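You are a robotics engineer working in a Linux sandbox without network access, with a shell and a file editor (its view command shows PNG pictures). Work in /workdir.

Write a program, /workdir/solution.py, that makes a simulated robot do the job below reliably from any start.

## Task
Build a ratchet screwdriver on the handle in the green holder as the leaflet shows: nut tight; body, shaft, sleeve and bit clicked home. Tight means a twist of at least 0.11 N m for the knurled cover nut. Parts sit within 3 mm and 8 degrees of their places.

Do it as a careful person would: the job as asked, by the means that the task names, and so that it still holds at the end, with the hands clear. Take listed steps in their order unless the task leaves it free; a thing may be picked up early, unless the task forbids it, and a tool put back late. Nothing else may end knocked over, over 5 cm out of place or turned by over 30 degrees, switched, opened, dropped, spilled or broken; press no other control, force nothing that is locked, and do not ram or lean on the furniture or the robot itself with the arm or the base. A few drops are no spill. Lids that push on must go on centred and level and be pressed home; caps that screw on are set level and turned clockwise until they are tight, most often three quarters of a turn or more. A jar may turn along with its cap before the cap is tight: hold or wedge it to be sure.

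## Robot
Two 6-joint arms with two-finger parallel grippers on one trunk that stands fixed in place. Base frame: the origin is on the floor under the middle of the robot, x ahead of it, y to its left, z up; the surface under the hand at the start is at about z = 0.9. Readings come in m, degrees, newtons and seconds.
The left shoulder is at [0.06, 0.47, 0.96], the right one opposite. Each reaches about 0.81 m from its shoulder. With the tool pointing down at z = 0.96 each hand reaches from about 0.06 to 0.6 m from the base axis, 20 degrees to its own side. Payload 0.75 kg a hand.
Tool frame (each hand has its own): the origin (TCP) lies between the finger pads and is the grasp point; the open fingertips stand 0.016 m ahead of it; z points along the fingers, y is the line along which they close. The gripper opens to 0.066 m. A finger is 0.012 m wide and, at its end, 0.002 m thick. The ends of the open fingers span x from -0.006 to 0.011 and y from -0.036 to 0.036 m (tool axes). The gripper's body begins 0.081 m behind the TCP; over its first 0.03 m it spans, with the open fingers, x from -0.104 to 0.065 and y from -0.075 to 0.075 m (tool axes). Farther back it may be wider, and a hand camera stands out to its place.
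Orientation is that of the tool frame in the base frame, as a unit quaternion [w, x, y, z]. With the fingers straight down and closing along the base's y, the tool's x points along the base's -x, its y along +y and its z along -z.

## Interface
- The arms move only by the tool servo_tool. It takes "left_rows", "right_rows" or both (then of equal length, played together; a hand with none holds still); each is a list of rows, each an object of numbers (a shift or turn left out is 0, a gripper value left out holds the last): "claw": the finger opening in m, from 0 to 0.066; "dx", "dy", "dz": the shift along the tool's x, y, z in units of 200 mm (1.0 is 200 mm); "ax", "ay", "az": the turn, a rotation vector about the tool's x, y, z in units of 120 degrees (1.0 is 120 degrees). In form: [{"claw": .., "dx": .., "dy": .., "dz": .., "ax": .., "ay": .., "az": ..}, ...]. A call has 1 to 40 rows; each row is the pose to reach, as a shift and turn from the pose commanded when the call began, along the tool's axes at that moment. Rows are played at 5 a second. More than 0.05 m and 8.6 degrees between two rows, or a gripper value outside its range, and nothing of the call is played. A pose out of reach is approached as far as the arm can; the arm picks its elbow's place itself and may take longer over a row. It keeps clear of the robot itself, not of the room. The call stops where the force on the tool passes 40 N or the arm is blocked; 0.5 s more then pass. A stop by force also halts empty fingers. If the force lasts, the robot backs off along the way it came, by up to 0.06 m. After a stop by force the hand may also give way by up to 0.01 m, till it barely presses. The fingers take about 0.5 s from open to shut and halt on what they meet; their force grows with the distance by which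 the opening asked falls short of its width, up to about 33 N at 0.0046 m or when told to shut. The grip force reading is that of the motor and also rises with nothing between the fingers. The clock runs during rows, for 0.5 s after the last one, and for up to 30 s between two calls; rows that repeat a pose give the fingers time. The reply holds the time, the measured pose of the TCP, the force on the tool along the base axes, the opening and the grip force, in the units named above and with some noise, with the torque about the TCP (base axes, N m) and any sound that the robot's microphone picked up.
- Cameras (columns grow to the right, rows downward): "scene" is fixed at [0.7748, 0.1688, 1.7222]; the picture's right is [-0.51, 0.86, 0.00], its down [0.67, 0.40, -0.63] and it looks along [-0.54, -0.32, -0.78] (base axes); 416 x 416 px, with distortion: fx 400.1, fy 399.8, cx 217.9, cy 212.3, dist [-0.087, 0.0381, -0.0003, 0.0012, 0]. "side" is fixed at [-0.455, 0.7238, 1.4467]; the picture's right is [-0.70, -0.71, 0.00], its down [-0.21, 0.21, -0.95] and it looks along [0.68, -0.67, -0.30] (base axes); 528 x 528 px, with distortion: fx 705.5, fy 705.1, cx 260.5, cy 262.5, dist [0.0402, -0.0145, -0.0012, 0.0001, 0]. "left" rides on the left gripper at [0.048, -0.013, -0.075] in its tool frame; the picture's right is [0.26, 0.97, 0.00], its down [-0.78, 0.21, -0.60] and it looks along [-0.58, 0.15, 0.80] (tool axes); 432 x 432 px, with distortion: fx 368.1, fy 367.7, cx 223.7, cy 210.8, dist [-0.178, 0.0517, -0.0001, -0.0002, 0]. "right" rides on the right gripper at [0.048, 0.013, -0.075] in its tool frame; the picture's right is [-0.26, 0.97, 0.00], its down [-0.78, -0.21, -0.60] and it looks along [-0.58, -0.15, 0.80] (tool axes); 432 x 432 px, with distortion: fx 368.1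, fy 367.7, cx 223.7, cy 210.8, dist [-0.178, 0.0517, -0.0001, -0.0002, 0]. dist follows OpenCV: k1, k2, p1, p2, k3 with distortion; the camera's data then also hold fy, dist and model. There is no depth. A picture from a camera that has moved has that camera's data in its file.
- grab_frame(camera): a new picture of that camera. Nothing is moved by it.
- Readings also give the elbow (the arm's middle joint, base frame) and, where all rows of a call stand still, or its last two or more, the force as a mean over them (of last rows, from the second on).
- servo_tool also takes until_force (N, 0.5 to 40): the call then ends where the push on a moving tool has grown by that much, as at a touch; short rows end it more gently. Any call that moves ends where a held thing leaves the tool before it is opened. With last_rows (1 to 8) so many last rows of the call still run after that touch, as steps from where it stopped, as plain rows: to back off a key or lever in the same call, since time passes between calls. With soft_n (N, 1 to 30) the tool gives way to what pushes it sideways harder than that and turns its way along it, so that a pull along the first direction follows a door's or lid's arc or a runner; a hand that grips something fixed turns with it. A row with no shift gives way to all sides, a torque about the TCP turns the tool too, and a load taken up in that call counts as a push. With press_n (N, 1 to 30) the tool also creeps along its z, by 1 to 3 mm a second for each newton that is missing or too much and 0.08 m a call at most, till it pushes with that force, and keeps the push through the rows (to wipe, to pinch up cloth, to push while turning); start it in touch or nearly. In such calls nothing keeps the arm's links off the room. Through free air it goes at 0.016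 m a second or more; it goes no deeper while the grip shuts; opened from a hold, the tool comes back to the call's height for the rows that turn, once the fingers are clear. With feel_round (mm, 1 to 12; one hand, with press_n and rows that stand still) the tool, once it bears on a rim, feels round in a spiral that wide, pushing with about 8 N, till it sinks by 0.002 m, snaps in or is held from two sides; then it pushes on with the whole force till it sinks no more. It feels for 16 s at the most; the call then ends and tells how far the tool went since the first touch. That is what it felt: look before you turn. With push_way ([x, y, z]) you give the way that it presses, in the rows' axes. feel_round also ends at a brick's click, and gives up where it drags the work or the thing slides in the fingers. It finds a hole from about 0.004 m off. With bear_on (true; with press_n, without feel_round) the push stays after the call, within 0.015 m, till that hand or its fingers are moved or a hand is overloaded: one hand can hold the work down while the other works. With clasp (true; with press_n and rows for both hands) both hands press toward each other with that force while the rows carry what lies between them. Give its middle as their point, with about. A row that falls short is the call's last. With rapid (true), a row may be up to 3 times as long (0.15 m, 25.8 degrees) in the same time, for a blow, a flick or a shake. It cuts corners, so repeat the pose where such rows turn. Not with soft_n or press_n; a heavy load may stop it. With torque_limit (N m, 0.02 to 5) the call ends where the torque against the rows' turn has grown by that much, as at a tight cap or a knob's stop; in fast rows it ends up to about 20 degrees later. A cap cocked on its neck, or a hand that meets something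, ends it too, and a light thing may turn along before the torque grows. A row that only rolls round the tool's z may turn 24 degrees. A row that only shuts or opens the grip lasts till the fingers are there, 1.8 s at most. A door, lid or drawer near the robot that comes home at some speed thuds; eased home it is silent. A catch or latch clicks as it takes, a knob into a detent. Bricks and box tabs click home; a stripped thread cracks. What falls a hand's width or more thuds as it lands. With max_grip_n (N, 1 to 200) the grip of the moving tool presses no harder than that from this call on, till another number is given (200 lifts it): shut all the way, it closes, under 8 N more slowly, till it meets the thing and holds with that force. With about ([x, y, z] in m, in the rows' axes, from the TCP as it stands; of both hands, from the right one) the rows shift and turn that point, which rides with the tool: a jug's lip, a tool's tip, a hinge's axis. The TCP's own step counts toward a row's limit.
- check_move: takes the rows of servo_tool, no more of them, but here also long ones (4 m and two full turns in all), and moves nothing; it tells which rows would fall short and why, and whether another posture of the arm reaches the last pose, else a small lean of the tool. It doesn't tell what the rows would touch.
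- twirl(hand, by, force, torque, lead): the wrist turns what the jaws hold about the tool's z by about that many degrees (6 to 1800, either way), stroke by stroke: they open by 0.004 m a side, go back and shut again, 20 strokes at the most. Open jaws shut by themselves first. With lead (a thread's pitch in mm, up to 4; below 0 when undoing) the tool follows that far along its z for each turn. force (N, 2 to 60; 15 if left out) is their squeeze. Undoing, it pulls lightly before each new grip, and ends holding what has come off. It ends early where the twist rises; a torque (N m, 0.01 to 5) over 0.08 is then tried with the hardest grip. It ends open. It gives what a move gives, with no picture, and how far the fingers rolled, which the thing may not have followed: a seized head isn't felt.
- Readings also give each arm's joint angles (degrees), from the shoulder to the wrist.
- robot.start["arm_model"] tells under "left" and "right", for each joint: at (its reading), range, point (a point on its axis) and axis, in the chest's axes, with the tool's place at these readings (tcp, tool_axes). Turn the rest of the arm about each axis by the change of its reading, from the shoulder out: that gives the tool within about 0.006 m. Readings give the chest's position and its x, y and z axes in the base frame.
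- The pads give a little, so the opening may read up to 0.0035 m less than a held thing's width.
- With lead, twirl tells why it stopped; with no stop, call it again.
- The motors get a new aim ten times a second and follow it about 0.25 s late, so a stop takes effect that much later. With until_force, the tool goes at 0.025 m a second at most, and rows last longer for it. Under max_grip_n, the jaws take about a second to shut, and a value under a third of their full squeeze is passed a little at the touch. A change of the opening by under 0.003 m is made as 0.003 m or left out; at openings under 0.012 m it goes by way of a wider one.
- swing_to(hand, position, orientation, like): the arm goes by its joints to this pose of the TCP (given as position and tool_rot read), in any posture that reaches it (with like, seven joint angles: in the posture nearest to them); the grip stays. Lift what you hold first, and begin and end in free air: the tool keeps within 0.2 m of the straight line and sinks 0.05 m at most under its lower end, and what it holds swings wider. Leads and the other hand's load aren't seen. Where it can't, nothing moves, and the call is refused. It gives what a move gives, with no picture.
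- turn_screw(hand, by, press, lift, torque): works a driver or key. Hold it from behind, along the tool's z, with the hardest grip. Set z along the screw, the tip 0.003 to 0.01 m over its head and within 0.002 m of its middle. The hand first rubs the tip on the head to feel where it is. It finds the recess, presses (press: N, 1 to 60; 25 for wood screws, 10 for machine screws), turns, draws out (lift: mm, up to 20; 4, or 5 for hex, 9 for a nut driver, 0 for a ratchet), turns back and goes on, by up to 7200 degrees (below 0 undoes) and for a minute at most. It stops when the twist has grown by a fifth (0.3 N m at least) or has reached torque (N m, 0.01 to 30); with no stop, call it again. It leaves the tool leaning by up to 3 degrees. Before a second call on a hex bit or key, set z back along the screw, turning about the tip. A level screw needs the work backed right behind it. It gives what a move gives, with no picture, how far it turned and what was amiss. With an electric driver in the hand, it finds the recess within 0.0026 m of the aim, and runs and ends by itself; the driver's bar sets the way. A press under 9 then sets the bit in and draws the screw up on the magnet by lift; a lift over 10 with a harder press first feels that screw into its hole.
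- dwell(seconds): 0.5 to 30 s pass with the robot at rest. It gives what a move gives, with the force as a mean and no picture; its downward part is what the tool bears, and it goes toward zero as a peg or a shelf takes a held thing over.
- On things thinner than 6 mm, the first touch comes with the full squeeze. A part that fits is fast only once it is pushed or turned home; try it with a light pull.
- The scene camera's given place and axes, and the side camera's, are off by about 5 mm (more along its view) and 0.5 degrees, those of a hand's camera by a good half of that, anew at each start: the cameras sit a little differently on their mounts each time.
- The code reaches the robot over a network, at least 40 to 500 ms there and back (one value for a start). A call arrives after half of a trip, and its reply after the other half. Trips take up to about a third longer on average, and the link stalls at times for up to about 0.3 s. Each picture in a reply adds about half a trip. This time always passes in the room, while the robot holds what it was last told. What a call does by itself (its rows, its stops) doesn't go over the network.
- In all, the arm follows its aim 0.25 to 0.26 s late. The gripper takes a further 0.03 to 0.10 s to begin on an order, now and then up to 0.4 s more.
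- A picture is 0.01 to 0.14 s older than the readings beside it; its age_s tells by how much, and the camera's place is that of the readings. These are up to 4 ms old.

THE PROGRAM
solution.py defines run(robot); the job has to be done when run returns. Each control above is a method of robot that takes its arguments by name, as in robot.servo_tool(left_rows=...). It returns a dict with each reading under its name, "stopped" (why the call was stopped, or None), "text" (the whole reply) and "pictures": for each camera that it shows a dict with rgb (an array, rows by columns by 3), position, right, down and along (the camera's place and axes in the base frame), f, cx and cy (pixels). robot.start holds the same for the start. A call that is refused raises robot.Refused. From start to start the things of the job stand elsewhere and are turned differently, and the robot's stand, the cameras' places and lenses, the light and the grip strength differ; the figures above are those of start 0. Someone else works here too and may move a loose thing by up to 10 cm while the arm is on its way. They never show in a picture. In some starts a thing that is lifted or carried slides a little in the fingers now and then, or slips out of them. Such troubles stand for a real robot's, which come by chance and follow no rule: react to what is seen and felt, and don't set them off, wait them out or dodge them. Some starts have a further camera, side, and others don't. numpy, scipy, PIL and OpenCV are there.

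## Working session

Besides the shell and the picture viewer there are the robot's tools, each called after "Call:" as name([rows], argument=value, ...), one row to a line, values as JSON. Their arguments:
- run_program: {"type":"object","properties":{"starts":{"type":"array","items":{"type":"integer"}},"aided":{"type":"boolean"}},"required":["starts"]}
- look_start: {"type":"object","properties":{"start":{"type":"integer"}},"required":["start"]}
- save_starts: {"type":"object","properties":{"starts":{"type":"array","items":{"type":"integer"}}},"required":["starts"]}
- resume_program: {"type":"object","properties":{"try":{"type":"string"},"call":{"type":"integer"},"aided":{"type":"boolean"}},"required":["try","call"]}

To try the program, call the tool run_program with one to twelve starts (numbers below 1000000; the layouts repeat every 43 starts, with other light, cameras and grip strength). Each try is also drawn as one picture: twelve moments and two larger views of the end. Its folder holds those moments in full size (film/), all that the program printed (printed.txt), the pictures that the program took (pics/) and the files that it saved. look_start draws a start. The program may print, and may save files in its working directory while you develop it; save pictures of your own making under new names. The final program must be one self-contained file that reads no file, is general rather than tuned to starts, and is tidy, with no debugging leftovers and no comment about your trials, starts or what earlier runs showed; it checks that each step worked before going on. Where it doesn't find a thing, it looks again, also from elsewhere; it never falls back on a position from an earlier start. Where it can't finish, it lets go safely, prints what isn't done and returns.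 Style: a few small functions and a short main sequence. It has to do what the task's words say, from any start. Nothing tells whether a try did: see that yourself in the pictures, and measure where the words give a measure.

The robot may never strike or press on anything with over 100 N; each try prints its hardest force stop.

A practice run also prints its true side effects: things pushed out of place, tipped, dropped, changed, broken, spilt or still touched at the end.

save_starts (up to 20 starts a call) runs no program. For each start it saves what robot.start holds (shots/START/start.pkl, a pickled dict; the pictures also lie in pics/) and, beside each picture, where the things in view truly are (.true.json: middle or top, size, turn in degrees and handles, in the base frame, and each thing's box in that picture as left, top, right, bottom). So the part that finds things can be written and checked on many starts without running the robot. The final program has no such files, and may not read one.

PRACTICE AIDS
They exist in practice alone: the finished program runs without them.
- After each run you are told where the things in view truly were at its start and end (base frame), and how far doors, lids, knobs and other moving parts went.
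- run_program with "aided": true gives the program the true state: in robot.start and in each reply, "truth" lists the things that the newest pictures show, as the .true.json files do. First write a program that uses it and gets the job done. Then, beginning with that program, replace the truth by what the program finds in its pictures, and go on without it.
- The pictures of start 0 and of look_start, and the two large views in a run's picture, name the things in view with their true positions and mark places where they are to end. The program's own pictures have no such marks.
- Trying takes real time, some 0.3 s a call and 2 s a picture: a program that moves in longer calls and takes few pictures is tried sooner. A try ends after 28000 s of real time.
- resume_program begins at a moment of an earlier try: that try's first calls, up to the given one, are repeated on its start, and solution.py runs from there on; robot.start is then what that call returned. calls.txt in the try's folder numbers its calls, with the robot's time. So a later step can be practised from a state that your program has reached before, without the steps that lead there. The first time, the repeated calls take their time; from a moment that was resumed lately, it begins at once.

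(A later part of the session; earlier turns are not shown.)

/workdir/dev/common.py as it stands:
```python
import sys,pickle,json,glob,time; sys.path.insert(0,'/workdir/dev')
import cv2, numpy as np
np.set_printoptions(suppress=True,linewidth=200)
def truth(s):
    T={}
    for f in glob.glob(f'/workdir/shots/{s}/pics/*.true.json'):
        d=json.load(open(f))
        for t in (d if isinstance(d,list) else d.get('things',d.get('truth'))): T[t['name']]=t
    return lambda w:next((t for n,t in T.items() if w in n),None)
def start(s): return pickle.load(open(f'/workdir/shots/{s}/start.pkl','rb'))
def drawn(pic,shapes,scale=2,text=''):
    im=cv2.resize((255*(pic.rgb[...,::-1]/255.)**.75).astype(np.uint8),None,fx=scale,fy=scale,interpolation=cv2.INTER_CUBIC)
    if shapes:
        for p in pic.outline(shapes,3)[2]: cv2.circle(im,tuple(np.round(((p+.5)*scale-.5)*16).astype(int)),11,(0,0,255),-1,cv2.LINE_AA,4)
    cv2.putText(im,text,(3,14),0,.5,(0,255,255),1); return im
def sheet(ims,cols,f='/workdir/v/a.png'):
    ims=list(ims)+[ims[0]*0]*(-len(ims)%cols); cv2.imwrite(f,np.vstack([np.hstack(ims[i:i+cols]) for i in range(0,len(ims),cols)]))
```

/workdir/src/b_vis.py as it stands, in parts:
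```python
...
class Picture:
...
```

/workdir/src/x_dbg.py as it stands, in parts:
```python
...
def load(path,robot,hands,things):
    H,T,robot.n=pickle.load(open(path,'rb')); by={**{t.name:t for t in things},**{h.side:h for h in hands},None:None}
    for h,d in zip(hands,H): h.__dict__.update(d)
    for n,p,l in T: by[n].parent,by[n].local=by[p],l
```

Call:
run_program(starts=[1,2,5,6,9,10,14,17,19,24,25,37], aided=true)

```text
start 1: the program ran to its end; ended at 22 s after 13 calls; force stops 0; side effects: none; picture: runs/029_start1/film.png
truly, at the start (base frame, m): small bronze bush middle [0.366, 0.147, 0.931], turned -74.0 degrees; steel pawl middle [0.379, 0.104, 0.929], turned -74.0 degrees; steel pawl middle [0.392, 0.061, 0.929], turned -74.0 degrees; ratchet gear middle [0.443, 0.097, 0.932], turned -74.0 degrees; fluted selector collar middle [0.471, 0.003, 0.932], turned -74.0 degrees; ratchet body middle [0.426, 0.154, 0.927], turned -74.0 degrees; knurled cover nut middle [0.488, -0.053, 0.934], turned -74.0 degrees; screwdriver shaft middle [0.458, 0.049, 0.95], turned -74.0 degrees; bit holder sleeve middle [0.417, -0.026, 0.94], turned -74.0 degrees; new cross-head bit middle [0.395, -0.152, 0.903], turned 97.0 degrees; bare screwdriver handle middle [0.423, -0.22, 0.962], turned -90.0 degrees; beige parts board middle [0.426, 0.05, 0.912], turned -74.0 degrees; screwdriver leaflet middle [0.64, -0.25, 1.033], turned -90.0 degrees
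truly, at the end (base frame, m): small bronze bush middle [0.366, 0.147, 0.931], turned -74.0 degrees; steel pawl middle [0.379, 0.104, 0.929], turned -74.0 degrees; steel pawl middle [0.392, 0.061, 0.929], turned -74.0 degrees; ratchet gear middle [0.443, 0.097, 0.932], turned -74.0 degrees; fluted selector collar middle [0.471, 0.003, 0.932], turned -74.0 degrees; ratchet body middle [0.426, 0.154, 0.927], turned -74.0 degrees; knurled cover nut middle [0.488, -0.053, 0.934], turned -74.0 degrees; screwdriver shaft middle [0.458, 0.049, 0.95], turned -74.0 degrees; bit holder sleeve middle [0.417, -0.026, 0.94], turned -74.0 degrees; new cross-head bit middle [0.395, -0.152, 0.903], turned 97.0 degrees; deep nineteen millimetre socket middle [0.424, -0.631, 0.938], turned -99.0 degrees; short twelve millimetre socket middle [0.363, -0.689, 0.919], turned -96.0 degrees; bare screwdriver handle middle [0.423, -0.22, 0.962], turned -90.0 degrees; deep twenty-four millimetre socket middle [0.499, -0.631, 0.938], turned -79.0 degrees; short twenty-two millimetre socket middle [0.435, -0.688, 0.919], turned -98.0 degrees; short nineteen millimetre socket middle [0.363, -0.75, 0.919], turned -94.0 degrees

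start 2: the program ran to its end; ended at 20 s after 13 calls; force stops 0; side effects: none; picture: runs/029_start2/film.png
truly, at the start (base frame, m): small bronze bush middle [0.387, 0.071, 0.931], turned -83.0 degrees; steel pawl middle [0.392, 0.026, 0.929], turned -83.0 degrees; steel pawl middle [0.397, -0.019, 0.929], turned -83.0 degrees; ratchet gear middle [0.455, 0.008, 0.932], turned -83.0 degrees; fluted selector collar middle [0.466, -0.089, 0.932], turned -83.0 degrees; rod magnet middle [0.403, -0.063, 0.928], turned -83.0 degrees; ratchet body middle [0.448, 0.068, 0.927], turned -83.0 degrees; knurled cover nut middle [0.473, -0.147, 0.934], turned -83.0 degrees; screwdriver shaft middle [0.46, -0.042, 0.95], turned -83.0 degrees; bit holder sleeve middle [0.408, -0.108, 0.94], turned -83.0 degrees; new cross-head bit middle [0.484, -0.278, 0.903], turned 162.0 degrees; bare screwdriver handle middle [0.423, -0.32, 0.962], turned -90.0 degrees; beige parts board middle [0.43, -0.035, 0.912], turned -83.0 degrees
truly, at the end (base frame, m): small bronze bush middle [0.387, 0.071, 0.931], turned -83.0 degrees; steel pawl middle [0.392, 0.026, 0.929], turned -83.0 degrees; steel pawl middle [0.397, -0.019, 0.929], turned -83.0 degrees; ratchet gear middle [0.455, 0.008, 0.932], turned -83.0 degrees; fluted selector collar middle [0.466, -0.089, 0.932], turned -83.0 degrees; ratchet body middle [0.448, 0.068, 0.927], turned -83.0 degrees; knurled cover nut middle [0.473, -0.147, 0.934], turned -83.0 degrees; screwdriver shaft middle [0.46, -0.042, 0.95], turned -83.0 degrees; bit holder sleeve middle [0.408, -0.108, 0.94], turned -83.0 degrees; new cross-head bit middle [0.484, -0.278, 0.903], turned 162.0 degrees; bare screwdriver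 handle middle [0.423, -0.32, 0.962], turned -90.0 degrees; deep nineteen millimetre socket middle [0.424, -0.731, 0.938], turned -99.0 degrees; screwdriver leaflet middle [0.64, -0.35, 1.033], turned -90.0 degrees; short twelve millimetre socket middle [0.363, -0.789, 0.919], turned -96.0 degrees; deep twenty-four millimetre socket middle [0.499, -0.731, 0.938], turned -79.0 degrees; short twenty-two millimetre socket middle [0.435, -0.788, 0.919], turned -98.0 degrees

start 5: the program ran to its end; ended at 19 s after 13 calls; force stops 0; side effects: none; picture: runs/029_start5/film.png
truly, at the start (base frame, m): small bronze bush middle [0.361, 0.263, 0.931], turned -92.0 degrees; steel pawl middle [0.359, 0.218, 0.929], turned -92.0 degrees; steel pawl middle [0.357, 0.173, 0.929], turned -92.0 degrees; ratchet gear middle [0.418, 0.19, 0.932], turned -92.0 degrees; fluted selector collar middle [0.414, 0.093, 0.932], turned -92.0 degrees; rod magnet middle [0.356, 0.128, 0.928], turned -92.0 degrees; ratchet body middle [0.42, 0.25, 0.927], turned -92.0 degrees; knurled cover nut middle [0.412, 0.035, 0.934], turned -92.0 degrees; screwdriver shaft middle [0.416, 0.14, 0.95], turned -92.0 degrees; bit holder sleeve middle [0.354, 0.083, 0.94], turned -92.0 degrees; new cross-head bit middle [0.478, -0.034, 0.903], turned 95.0 degrees; deep nineteen millimetre socket middle [0.424, -0.531, 0.938], turned -99.0 degrees; beige parts board middle [0.387, 0.152, 0.912], turned -92.0 degrees; short twelve millimetre socket middle [0.363, -0.589, 0.919], turned -96.0 degrees; short twenty-two millimetre socket middle [0.435, -0.588, 0.919], turned -98.0 degrees; short nineteen millimetre socket middle [0.363, -0.65, 0.919], turned -94.0 degrees
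truly, at the end (base frame, m): small bronze bush middle [0.361, 0.263, 0.931], turned -92.0 degrees; steel pawl middle [0.359, 0.218, 0.929], turned -92.0 degrees; steel pawl middle [0.357, 0.173, 0.929], turned -92.0 degrees; ratchet gear middle [0.418, 0.19, 0.932], turned -92.0 degrees; fluted selector collar middle [0.414, 0.093, 0.932], turned -92.0 degrees; rod magnet middle [0.356, 0.128, 0.928], turned -92.0 degrees; ratchet body middle [0.42, 0.25, 0.927], turned -92.0 degrees; knurled cover nut middle [0.412, 0.035, 0.934], turned -92.0 degrees; screwdriver shaft middle [0.416, 0.14, 0.95], turned -92.0 degrees; bit holder sleeve middle [0.354, 0.083, 0.94], turned -92.0 degrees; new cross-head bit middle [0.478, -0.034, 0.903], turned 95.0 degrees; deep nineteen millimetre socket middle [0.424, -0.531, 0.938], turned -99.0 degrees; short twelve millimetre socket middle [0.363, -0.589, 0.919], turned -96.0 degrees; short twenty-two millimetre socket middle [0.435, -0.588, 0.919], turned -98.0 degrees; short nineteen millimetre socket middle [0.363, -0.65, 0.919], turned -94.0 degrees; deep twenty-four millimetre socket middle [0.499, -0.531, 0.938], turned -79.0 degrees

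start 6: the program ran to its end; ended at 24 s after 13 calls; force stops 0; side effects: none; picture: runs/029_start6/film.png
truly, at the start (base frame, m): small bronze bush middle [0.4, 0.18, 0.931], turned -94.0 degrees; steel pawl middle [0.397, 0.135, 0.929], turned -94.0 degrees; steel pawl middle [0.394, 0.09, 0.929], turned -94.0 degrees; ratchet gear middle [0.455, 0.105, 0.932], turned -94.0 degrees; fluted selector collar middle [0.448, 0.008, 0.932], turned -94.0 degrees; rod magnet middle [0.39, 0.045, 0.928], turned -94.0 degrees; ratchet body middle [0.459, 0.165, 0.927], turned -94.0 degrees; knurled cover nut middle [0.444, -0.05, 0.934], turned -94.0 degrees; screwdriver shaft middle [0.451, 0.055, 0.95], turned -94.0 degrees; bit holder sleeve middle [0.387, 0.0, 0.94], turned -94.0 degrees; new cross-head bit middle [0.514, -0.12, 0.903], turned 6.0 degrees; bare screwdriver handle middle [0.423, -0.22, 0.962], turned -90.0 degrees; beige parts board middle [0.422, 0.068, 0.912], turned -94.0 degrees; screwdriver leaflet middle [0.637, -0.268, 1.033], turned -90.0 degrees
truly, at the end (base frame, m): small bronze bush middle [0.4, 0.18, 0.931], turned -94.0 degrees; steel pawl middle [0.397, 0.135, 0.929], turned -94.0 degrees; steel pawl middle [0.394, 0.09, 0.929], turned -94.0 degrees; ratchet gear middle [0.455, 0.105, 0.932], turned -94.0 degrees; fluted selector collar middle [0.448, 0.008, 0.932], turned -94.0 degrees; rod magnet middle [0.39, 0.045, 0.928], turned -94.0 degrees; ratchet body middle [0.459, 0.165, 0.927], turned -94.0 degrees; knurled cover nut middle [0.444, -0.05, 0.934], turned -94.0 degrees; screwdriver shaft middle [0.451, 0.055, 0.95], turned -94.0 degrees; bit holder sleeve middle [0.387, 0.0, 0.94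], turned -94.0 degrees; new cross-head bit middle [0.514, -0.12, 0.903], turned 6.0 degrees; deep nineteen millimetre socket middle [0.424, -0.631, 0.938], turned -99.0 degrees; short twelve millimetre socket middle [0.363, -0.689, 0.919], turned -96.0 degrees; bare screwdriver handle middle [0.423, -0.22, 0.962], turned -90.0 degrees; deep twenty-four millimetre socket middle [0.499, -0.631, 0.938], turned -79.0 degrees; short twenty-two millimetre socket middle [0.435, -0.688, 0.919], turned -98.0 degrees

start 9: the program ran to its end; ended at 21 s after 13 calls; force stops 0; side effects: none; picture: runs/029_start9/film.png
truly, at the start (base frame, m): small bronze bush middle [0.413, 0.188, 0.931], turned -97.0 degrees; steel pawl middle [0.407, 0.143, 0.929], turned -97.0 degrees; steel pawl middle [0.401, 0.099, 0.929], turned -97.0 degrees; ratchet gear middle [0.463, 0.111, 0.932], turned -97.0 degrees; fluted selector collar middle [0.45, 0.014, 0.932], turned -97.0 degrees; rod magnet middle [0.395, 0.054, 0.928], turned -97.0 degrees; ratchet body middle [0.471, 0.17, 0.927], turned -97.0 degrees; knurled cover nut middle [0.443, -0.044, 0.934], turned -97.0 degrees; screwdriver shaft middle [0.457, 0.061, 0.95], turned -97.0 degrees; bit holder sleeve middle [0.389, 0.009, 0.94], turned -97.0 degrees; new cross-head bit middle [0.371, -0.192, 0.903], turned 93.0 degrees; bare screwdriver handle middle [0.423, -0.22, 0.962], turned -90.0 degrees; beige parts board middle [0.428, 0.075, 0.912], turned -97.0 degrees; screwdriver leaflet middle [0.634, -0.262, 1.033], turned -91.0 degrees
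truly, at the end (base frame, m): small bronze bush middle [0.413, 0.188, 0.931], turned -97.0 degrees; steel pawl middle [0.407, 0.143, 0.929], turned -97.0 degrees; steel pawl middle [0.401, 0.099, 0.929], turned -97.0 degrees; ratchet gear middle [0.463, 0.111, 0.932], turned -97.0 degrees; fluted selector collar middle [0.45, 0.014, 0.932], turned -97.0 degrees; ratchet body middle [0.471, 0.17, 0.927], turned -97.0 degrees; knurled cover nut middle [0.443, -0.044, 0.934], turned -97.0 degrees; screwdriver shaft middle [0.457, 0.061, 0.95], turned -97.0 degrees; bit holder sleeve middle [0.389, 0.009, 0.94], turned -97.0 degrees; new cross-head bit middle [0.371, -0.192, 0.903], turned 93.0 degrees; deep nineteen millimetre socket middle [0.424, -0.631, 0.938], turned -99.0 degrees; short twelve millimetre socket middle [0.363, -0.689, 0.919], turned -96.0 degrees; bare screwdriver handle middle [0.423, -0.22, 0.962], turned -90.0 degrees; deep twenty-four millimetre socket middle [0.499, -0.631, 0.938], turned -79.0 degrees; short twenty-two millimetre socket middle [0.435, -0.688, 0.919], turned -98.0 degrees; short nineteen millimetre socket middle [0.363, -0.75, 0.919], turned -94.0 degrees

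start 10: the program ran to its end; ended at 22 s after 13 calls; force stops 0; side effects: none; picture: runs/029_start10/film.png
truly, at the start (base frame, m): small bronze bush middle [0.378, 0.283, 0.931], turned -90.0 degrees; steel pawl middle [0.378, 0.238, 0.929], turned -90.0 degrees; steel pawl middle [0.378, 0.193, 0.929], turned -90.0 degrees; ratchet gear middle [0.438, 0.213, 0.932], turned -90.0 degrees; fluted selector collar middle [0.437, 0.115, 0.932], turned -90.0 degrees; rod magnet middle [0.377, 0.148, 0.928], turned -90.0 degrees; ratchet body middle [0.438, 0.273, 0.927], turned -90.0 degrees; knurled cover nut middle [0.437, 0.057, 0.934], turned -90.0 degrees; screwdriver shaft middle [0.438, 0.163, 0.95], turned -90.0 degrees; bit holder sleeve middle [0.377, 0.103, 0.94], turned -90.0 degrees; new cross-head bit middle [0.479, 0.138, 0.903], turned 179.0 degrees; deep nineteen millimetre socket middle [0.424, -0.531, 0.938], turned -99.0 degrees; short twelve millimetre socket middle [0.363, -0.589, 0.919], turned -96.0 degrees; beige parts board middle [0.408, 0.173, 0.912], turned -90.0 degrees; short twenty-two millimetre socket middle [0.435, -0.588, 0.919], turned -98.0 degrees; short nineteen millimetre socket middle [0.363, -0.65, 0.919], turned -94.0 degrees
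truly, at the end (base frame, m): small bronze bush middle [0.378, 0.283, 0.931], turned -90.0 degrees; steel pawl middle [0.378, 0.238, 0.929], turned -90.0 degrees; steel pawl middle [0.378, 0.193, 0.929], turned -90.0 degrees; ratchet gear middle [0.438, 0.213, 0.932], turned -90.0 degrees; fluted selector collar middle [0.437, 0.115, 0.932], turned -90.0 degrees; rod magnet middle [0.377, 0.148, 0.928], turned -90.0 degrees; ratchet body middle [0.438, 0.273, 0.927], turned -90.0 degrees; knurled cover nut middle [0.437, 0.057, 0.934], turned -90.0 degrees; screwdriver shaft middle [0.438, 0.163, 0.95], turned -90.0 degrees; bit holder sleeve middle [0.377, 0.103, 0.94], turned -90.0 degrees; new cross-head bit middle [0.479, 0.138, 0.903], turned 179.0 degrees; deep nineteen millimetre socket middle [0.424, -0.531, 0.938], turned -99.0 degrees; short twelve millimetre socket middle [0.363, -0.589, 0.919], turned -96.0 degrees; short twenty-two millimetre socket middle [0.435, -0.588, 0.919], turned -98.0 degrees; short nineteen millimetre socket middle [0.363, -0.65, 0.919], turned -94.0 degrees; deep twenty-four millimetre socket middle [0.499, -0.531, 0.938], turned -79.0 degrees

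start 14: the program ran to its end; ended at 24 s after 13 calls; force stops 0; side effects: none; picture: runs/029_start14/film.png
truly, at the start (base frame, m): small bronze bush middle [0.388, 0.137, 0.931], turned -97.0 degrees; steel pawl middle [0.382, 0.093, 0.929], turned -97.0 degrees; steel pawl middle [0.377, 0.048, 0.929], turned -97.0 degrees; ratchet gear middle [0.439, 0.06, 0.932], turned -97.0 degrees; fluted selector collar middle [0.427, -0.037, 0.932], turned -97.0 degrees; rod magnet middle [0.371, 0.003, 0.928], turned -97.0 degrees; ratchet body middle [0.446, 0.12, 0.927], turned -97.0 degrees; knurled cover nut middle [0.419, -0.094, 0.934], turned -97.0 degrees; screwdriver shaft middle [0.432, 0.011, 0.95], turned -97.0 degrees; bit holder sleeve middle [0.365, -0.041, 0.94], turned -97.0 degrees; new cross-head bit middle [0.513, -0.087, 0.903], turned -173.0 degrees; bare screwdriver handle middle [0.423, -0.22, 0.962], turned -90.0 degrees; beige parts board middle [0.404, 0.024, 0.912], turned -97.0 degrees; screwdriver leaflet middle [0.64, -0.25, 1.033], turned -90.0 degrees
truly, at the end (base frame, m): small bronze bush middle [0.388, 0.137, 0.931], turned -97.0 degrees; steel pawl middle [0.382, 0.093, 0.929], turned -97.0 degrees; steel pawl middle [0.377, 0.048, 0.929], turned -97.0 degrees; ratchet gear middle [0.439, 0.06, 0.932], turned -97.0 degrees; fluted selector collar middle [0.427, -0.037, 0.932], turned -97.0 degrees; rod magnet middle [0.371, 0.003, 0.928], turned -97.0 degrees; ratchet body middle [0.446, 0.12, 0.927], turned -97.0 degrees; knurled cover nut middle [0.419, -0.094, 0.934], turned -97.0 degrees; screwdriver shaft middle [0.432, 0.011, 0.95], turned -97.0 degrees; bit holder sleeve middle [0.365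, -0.041, 0.94], turned -97.0 degrees; new cross-head bit middle [0.513, -0.087, 0.903], turned -173.0 degrees; deep nineteen millimetre socket middle [0.424, -0.631, 0.938], turned -99.0 degrees; short twelve millimetre socket middle [0.363, -0.689, 0.919], turned -96.0 degrees; bare screwdriver handle middle [0.423, -0.22, 0.962], turned -90.0 degrees; deep twenty-four millimetre socket middle [0.499, -0.631, 0.938], turned -79.0 degrees; short nineteen millimetre socket middle [0.363, -0.75, 0.919], turned -94.0 degrees

start 17: the program ran to its end; ended at 20 s after 13 calls; force stops 0; side effects: none; picture: runs/029_start17/film.png
truly, at the start (base frame, m): small bronze bush middle [0.366, 0.242, 0.931], turned -100.0 degrees; steel pawl middle [0.358, 0.198, 0.929], turned -100.0 degrees; steel pawl middle [0.35, 0.153, 0.929], turned -100.0 degrees; ratchet gear middle [0.413, 0.162, 0.932], turned -100.0 degrees; fluted selector collar middle [0.396, 0.066, 0.932], turned -100.0 degrees; rod magnet middle [0.342, 0.109, 0.928], turned -100.0 degrees; ratchet body middle [0.424, 0.221, 0.927], turned -100.0 degrees; knurled cover nut middle [0.385, 0.009, 0.934], turned -100.0 degrees; screwdriver shaft middle [0.404, 0.113, 0.95], turned -100.0 degrees; bit holder sleeve middle [0.335, 0.065, 0.94], turned -100.0 degrees; new cross-head bit middle [0.261, -0.003, 0.903], turned -83.0 degrees; deep nineteen millimetre socket middle [0.374, -0.581, 0.938], turned -99.0 degrees; beige parts board middle [0.376, 0.128, 0.912], turned -100.0 degrees; deep twenty-four millimetre socket middle [0.449, -0.581, 0.938], turned -79.0 degrees; short twelve millimetre socket middle [0.313, -0.639, 0.919], turned -96.0 degrees; short twenty-two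 millimetre socket middle [0.385, -0.638, 0.919], turned -98.0 degrees
truly, at the end (base frame, m): small bronze bush middle [0.366, 0.242, 0.931], turned -100.0 degrees; steel pawl middle [0.358, 0.198, 0.929], turned -100.0 degrees; steel pawl middle [0.35, 0.153, 0.929], turned -100.0 degrees; ratchet gear middle [0.413, 0.162, 0.932], turned -100.0 degrees; fluted selector collar middle [0.396, 0.066, 0.932], turned -100.0 degrees; rod magnet middle [0.342, 0.109, 0.928], turned -100.0 degrees; ratchet body middle [0.424, 0.221, 0.927], turned -100.0 degrees; knurled cover nut middle [0.385, 0.009, 0.934], turned -100.0 degrees; screwdriver shaft middle [0.404, 0.113, 0.95], turned -100.0 degrees; bit holder sleeve middle [0.335, 0.065, 0.94], turned -100.0 degrees; new cross-head bit middle [0.261, -0.003, 0.903], turned -83.0 degrees; deep nineteen millimetre socket middle [0.374, -0.581, 0.938], turned -99.0 degrees; short twelve millimetre socket middle [0.313, -0.639, 0.919], turned -96.0 degrees; deep twenty-four millimetre socket middle [0.449, -0.581, 0.938], turned -79.0 degrees; short twenty-two millimetre socket middle [0.385, -0.638, 0.919], turned -98.0 degrees; deep seventeen millimetre socket middle [0.452, -0.639, 0.938], turned -78.0 degrees

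start 19: the program ran to its end; ended at 21 s after 13 calls; force stops 0; side effects: none; picture: runs/029_start19/film.png
truly, at the start (base frame, m): small bronze bush middle [0.384, 0.183, 0.931], turned -90.0 degrees; steel pawl middle [0.383, 0.138, 0.929], turned -90.0 degrees; steel pawl middle [0.383, 0.093, 0.929], turned -90.0 degrees; ratchet gear middle [0.443, 0.113, 0.932], turned -90.0 degrees; fluted selector collar middle [0.443, 0.015, 0.932], turned -90.0 degrees; rod magnet middle [0.383, 0.048, 0.928], turned -90.0 degrees; ratchet body middle [0.444, 0.173, 0.927], turned -90.0 degrees; knurled cover nut middle [0.443, -0.043, 0.934], turned -90.0 degrees; screwdriver shaft middle [0.443, 0.063, 0.95], turned -90.0 degrees; bit holder sleeve middle [0.383, 0.003, 0.94], turned -90.0 degrees; new cross-head bit middle [0.318, -0.09, 0.903], turned 108.0 degrees; bare screwdriver handle middle [0.423, -0.22, 0.962], turned -90.0 degrees; beige parts board middle [0.413, 0.073, 0.912], turned -90.0 degrees; screwdriver leaflet middle [0.573, -0.324, 1.033], turned -96.0 degrees
truly, at the end (base frame, m): small bronze bush middle [0.384, 0.183, 0.931], turned -90.0 degrees; steel pawl middle [0.383, 0.138, 0.929], turned -90.0 degrees; steel pawl middle [0.383, 0.093, 0.929], turned -90.0 degrees; ratchet gear middle [0.443, 0.113, 0.932], turned -90.0 degrees; fluted selector collar middle [0.443, 0.015, 0.932], turned -90.0 degrees; rod magnet middle [0.383, 0.048, 0.928], turned -90.0 degrees; ratchet body middle [0.444, 0.173, 0.927], turned -90.0 degrees; knurled cover nut middle [0.443, -0.043, 0.934], turned -90.0 degrees; screwdriver shaft middle [0.443, 0.063, 0.95], turned -90.0 degrees; bit holder sleeve middle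 [0.383, 0.003, 0.94], turned -90.0 degrees; new cross-head bit middle [0.318, -0.09, 0.903], turned 108.0 degrees; deep nineteen millimetre socket middle [0.424, -0.631, 0.938], turned -99.0 degrees; short twelve millimetre socket middle [0.363, -0.689, 0.919], turned -96.0 degrees; bare screwdriver handle middle [0.423, -0.22, 0.962], turned -90.0 degrees; deep twenty-four millimetre socket middle [0.499, -0.631, 0.938], turned -79.0 degrees; short twenty-two millimetre socket middle [0.435, -0.688, 0.919], turned -98.0 degrees

start 24: the program ran to its end; ended at 18 s after 13 calls; force stops 0; side effects: none; picture: runs/029_start24/film.png
truly, at the start (base frame, m): small bronze bush middle [0.318, 0.282, 0.931], turned -88.0 degrees; steel pawl middle [0.319, 0.237, 0.929], turned -88.0 degrees; steel pawl middle [0.321, 0.192, 0.929], turned -88.0 degrees; ratchet gear middle [0.38, 0.214, 0.932], turned -88.0 degrees; fluted selector collar middle [0.383, 0.116, 0.932], turned -88.0 degrees; rod magnet middle [0.322, 0.147, 0.928], turned -88.0 degrees; ratchet body middle [0.378, 0.274, 0.927], turned -88.0 degrees; knurled cover nut middle [0.385, 0.058, 0.934], turned -88.0 degrees; screwdriver shaft middle [0.382, 0.164, 0.95], turned -88.0 degrees; bit holder sleeve middle [0.324, 0.102, 0.94], turned -88.0 degrees; new cross-head bit middle [0.478, 0.152, 0.903], turned 17.0 degrees; deep nineteen millimetre socket middle [0.374, -0.481, 0.938], turned -99.0 degrees; short twelve millimetre socket middle [0.313, -0.539, 0.919], turned -96.0 degrees; short twenty-two millimetre socket middle [0.385, -0.538, 0.919], turned -98.0 degrees; deep twenty-four millimetre socket middle [0.449, -0.481, 0.938], turned -79.0 degrees; short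 nineteen millimetre socket middle [0.313, -0.6, 0.919], turned -94.0 degrees
truly, at the end (base frame, m): small bronze bush middle [0.318, 0.282, 0.931], turned -88.0 degrees; steel pawl middle [0.319, 0.237, 0.929], turned -88.0 degrees; steel pawl middle [0.321, 0.192, 0.929], turned -88.0 degrees; ratchet gear middle [0.38, 0.214, 0.932], turned -88.0 degrees; fluted selector collar middle [0.383, 0.116, 0.932], turned -88.0 degrees; rod magnet middle [0.322, 0.147, 0.928], turned -88.0 degrees; ratchet body middle [0.378, 0.274, 0.927], turned -88.0 degrees; knurled cover nut middle [0.385, 0.058, 0.934], turned -88.0 degrees; screwdriver shaft middle [0.382, 0.164, 0.95], turned -88.0 degrees; bit holder sleeve middle [0.324, 0.102, 0.94], turned -88.0 degrees; new cross-head bit middle [0.478, 0.152, 0.903], turned 17.0 degrees; deep nineteen millimetre socket middle [0.374, -0.481, 0.938], turned -99.0 degrees; short twelve millimetre socket middle [0.313, -0.539, 0.919], turned -96.0 degrees; short twenty-two millimetre socket middle [0.385, -0.538, 0.919], turned -98.0 degrees; short nineteen millimetre socket middle [0.313, -0.6, 0.919], turned -94.0 degrees; deep twenty-four millimetre socket middle [0.449, -0.481, 0.938], turned -79.0 degrees

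start 25: the program ran to its end; ended at 24 s after 13 calls; force stops 0; side effects: none; picture: runs/029_start25/film.png
truly, at the start (base frame, m): small bronze bush middle [0.462, 0.244, 0.931], turned -90.0 degrees; steel pawl middle [0.462, 0.199, 0.929], turned -90.0 degrees; steel pawl middle [0.463, 0.154, 0.929], turned -90.0 degrees; ratchet gear middle [0.523, 0.174, 0.932], turned -90.0 degrees; fluted selector collar middle [0.523, 0.076, 0.932], turned -90.0 degrees; ratchet body middle [0.522, 0.234, 0.927], turned -90.0 degrees; knurled cover nut middle [0.524, 0.018, 0.934], turned -90.0 degrees; screwdriver shaft middle [0.523, 0.124, 0.95], turned -90.0 degrees; bit holder sleeve middle [0.463, 0.064, 0.94], turned -90.0 degrees; new cross-head bit middle [0.352, 0.103, 0.903], turned 88.0 degrees; short twelve millimetre socket middle [0.413, -0.589, 0.919], turned -96.0 degrees; deep nineteen millimetre socket middle [0.474, -0.531, 0.938], turned -99.0 degrees; short twenty-two millimetre socket middle [0.485, -0.588, 0.919], turned -98.0 degrees; beige parts board middle [0.493, 0.134, 0.912], turned -90.0 degrees; deep twenty-four millimetre socket middle [0.549, -0.531, 0.938], turned -79.0 degrees; short ten millimetre socket middle [0.483, -0.65, 0.919], turned -74.0 degrees
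truly, at the end (base frame, m): small bronze bush middle [0.462, 0.244, 0.931], turned -90.0 degrees; steel pawl middle [0.462, 0.199, 0.929], turned -90.0 degrees; steel pawl middle [0.463, 0.154, 0.929], turned -90.0 degrees; ratchet gear middle [0.523, 0.174, 0.932], turned -90.0 degrees; fluted selector collar middle [0.523, 0.076, 0.932], turned -90.0 degrees; rod magnet middle [0.463, 0.109, 0.928], turned -90.0 degrees; ratchet body middle [0.522, 0.234, 0.927], turned -90.0 degrees; knurled cover nut middle [0.524, 0.018, 0.934], turned -90.0 degrees; screwdriver shaft middle [0.523, 0.124, 0.95], turned -90.0 degrees; bit holder sleeve middle [0.463, 0.064, 0.94], turned -90.0 degrees; new cross-head bit middle [0.352, 0.103, 0.903], turned 88.0 degrees; short twelve millimetre socket middle [0.413, -0.589, 0.919], turned -96.0 degrees; deep nineteen millimetre socket middle [0.474, -0.531, 0.938], turned -99.0 degrees; short twenty-two millimetre socket middle [0.485, -0.588, 0.919], turned -98.0 degrees; deep twenty-four millimetre socket middle [0.549, -0.531, 0.938], turned -79.0 degrees; short ten millimetre socket middle [0.483, -0.65, 0.919], turned -74.0 degrees

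start 37: the program ran to its end; ended at 19 s after 13 calls; force stops 0; side effects: none; picture: runs/029_start37/film.png
truly, at the start (base frame, m): small bronze bush middle [0.421, 0.263, 0.931], turned -96.0 degrees; steel pawl middle [0.416, 0.218, 0.929], turned -96.0 degrees; steel pawl middle [0.412, 0.173, 0.929], turned -96.0 degrees; ratchet gear middle [0.474, 0.187, 0.932], turned -96.0 degrees; fluted selector collar middle [0.464, 0.09, 0.932], turned -96.0 degrees; rod magnet middle [0.408, 0.129, 0.928], turned -96.0 degrees; ratchet body middle [0.479, 0.247, 0.927], turned -96.0 degrees; knurled cover nut middle [0.459, 0.032, 0.934], turned -96.0 degrees; screwdriver shaft middle [0.469, 0.138, 0.95], turned -96.0 degrees; bit holder sleeve middle [0.403, 0.084, 0.94], turned -96.0 degrees; deep nineteen millimetre socket middle [0.474, -0.531, 0.938], turned -99.0 degrees; short twelve millimetre socket middle [0.413, -0.589, 0.919], turned -96.0 degrees; beige parts board middle [0.44, 0.151, 0.912], turned -96.0 degrees; short nineteen millimetre socket middle [0.413, -0.65, 0.919], turned -94.0 degrees; short twenty-two millimetre socket middle [0.485, -0.588, 0.919], turned -98.0 degrees; deep twenty-four millimetre socket middle [0.549, -0.531, 0.938], turned -79.0 degrees
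truly, at the end (base frame, m): small bronze bush middle [0.421, 0.263, 0.931], turned -96.0 degrees; steel pawl middle [0.416, 0.218, 0.929], turned -96.0 degrees; steel pawl middle [0.412, 0.173, 0.929], turned -96.0 degrees; ratchet gear middle [0.474, 0.187, 0.932], turned -96.0 degrees; fluted selector collar middle [0.464, 0.09, 0.932], turned -96.0 degrees; rod magnet middle [0.408, 0.129, 0.928], turned -96.0 degrees; ratchet body middle [0.479, 0.247, 0.927], turned -96.0 degrees; knurled cover nut middle [0.459, 0.032, 0.934], turned -96.0 degrees; screwdriver shaft middle [0.469, 0.138, 0.95], turned -96.0 degrees; bit holder sleeve middle [0.403, 0.084, 0.94], turned -96.0 degrees; short twelve millimetre socket middle [0.413, -0.589, 0.919], turned -96.0 degrees; deep nineteen millimetre socket middle [0.474, -0.531, 0.938], turned -99.0 degrees; short twenty-two millimetre socket middle [0.485, -0.588, 0.919], turned -98.0 degrees; deep twenty-four millimetre socket middle [0.549, -0.531, 0.938], turned -79.0 degrees; deep seventeen millimetre socket middle [0.552, -0.589, 0.938], turned -78.0 degrees; deep twenty-one millimetre socket middle [0.553, -0.649, 0.938], turned -82.0 degrees
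```

```bash
cd /workdir; ls runs | tail -13
```

```text
028_start3
029_start1
029_start10
029_start14
029_start17
029_start19
029_start2
029_start24
029_start25
029_start37
029_start5
029_start6
029_start9
```

```bash
cd /workdir; cat > dev/sv.py <<'E'
from common import *; from libx import *
ims=[]
for s in map(int,sys.argv[1:]):
    for n,d,tool,mount,w,T in pickle.load(open(f'/workdir/runs/029_start{s}/g.pkl','rb')):
        ims.append(cv2.resize(drawn(Picture(d),[],1,f'{s} {n}'),(390,390),interpolation=cv2.INTER_AREA))
sheet(ims,5)
E
python dev/sv.py 2 10 25 37
```

```text
(no output)
```

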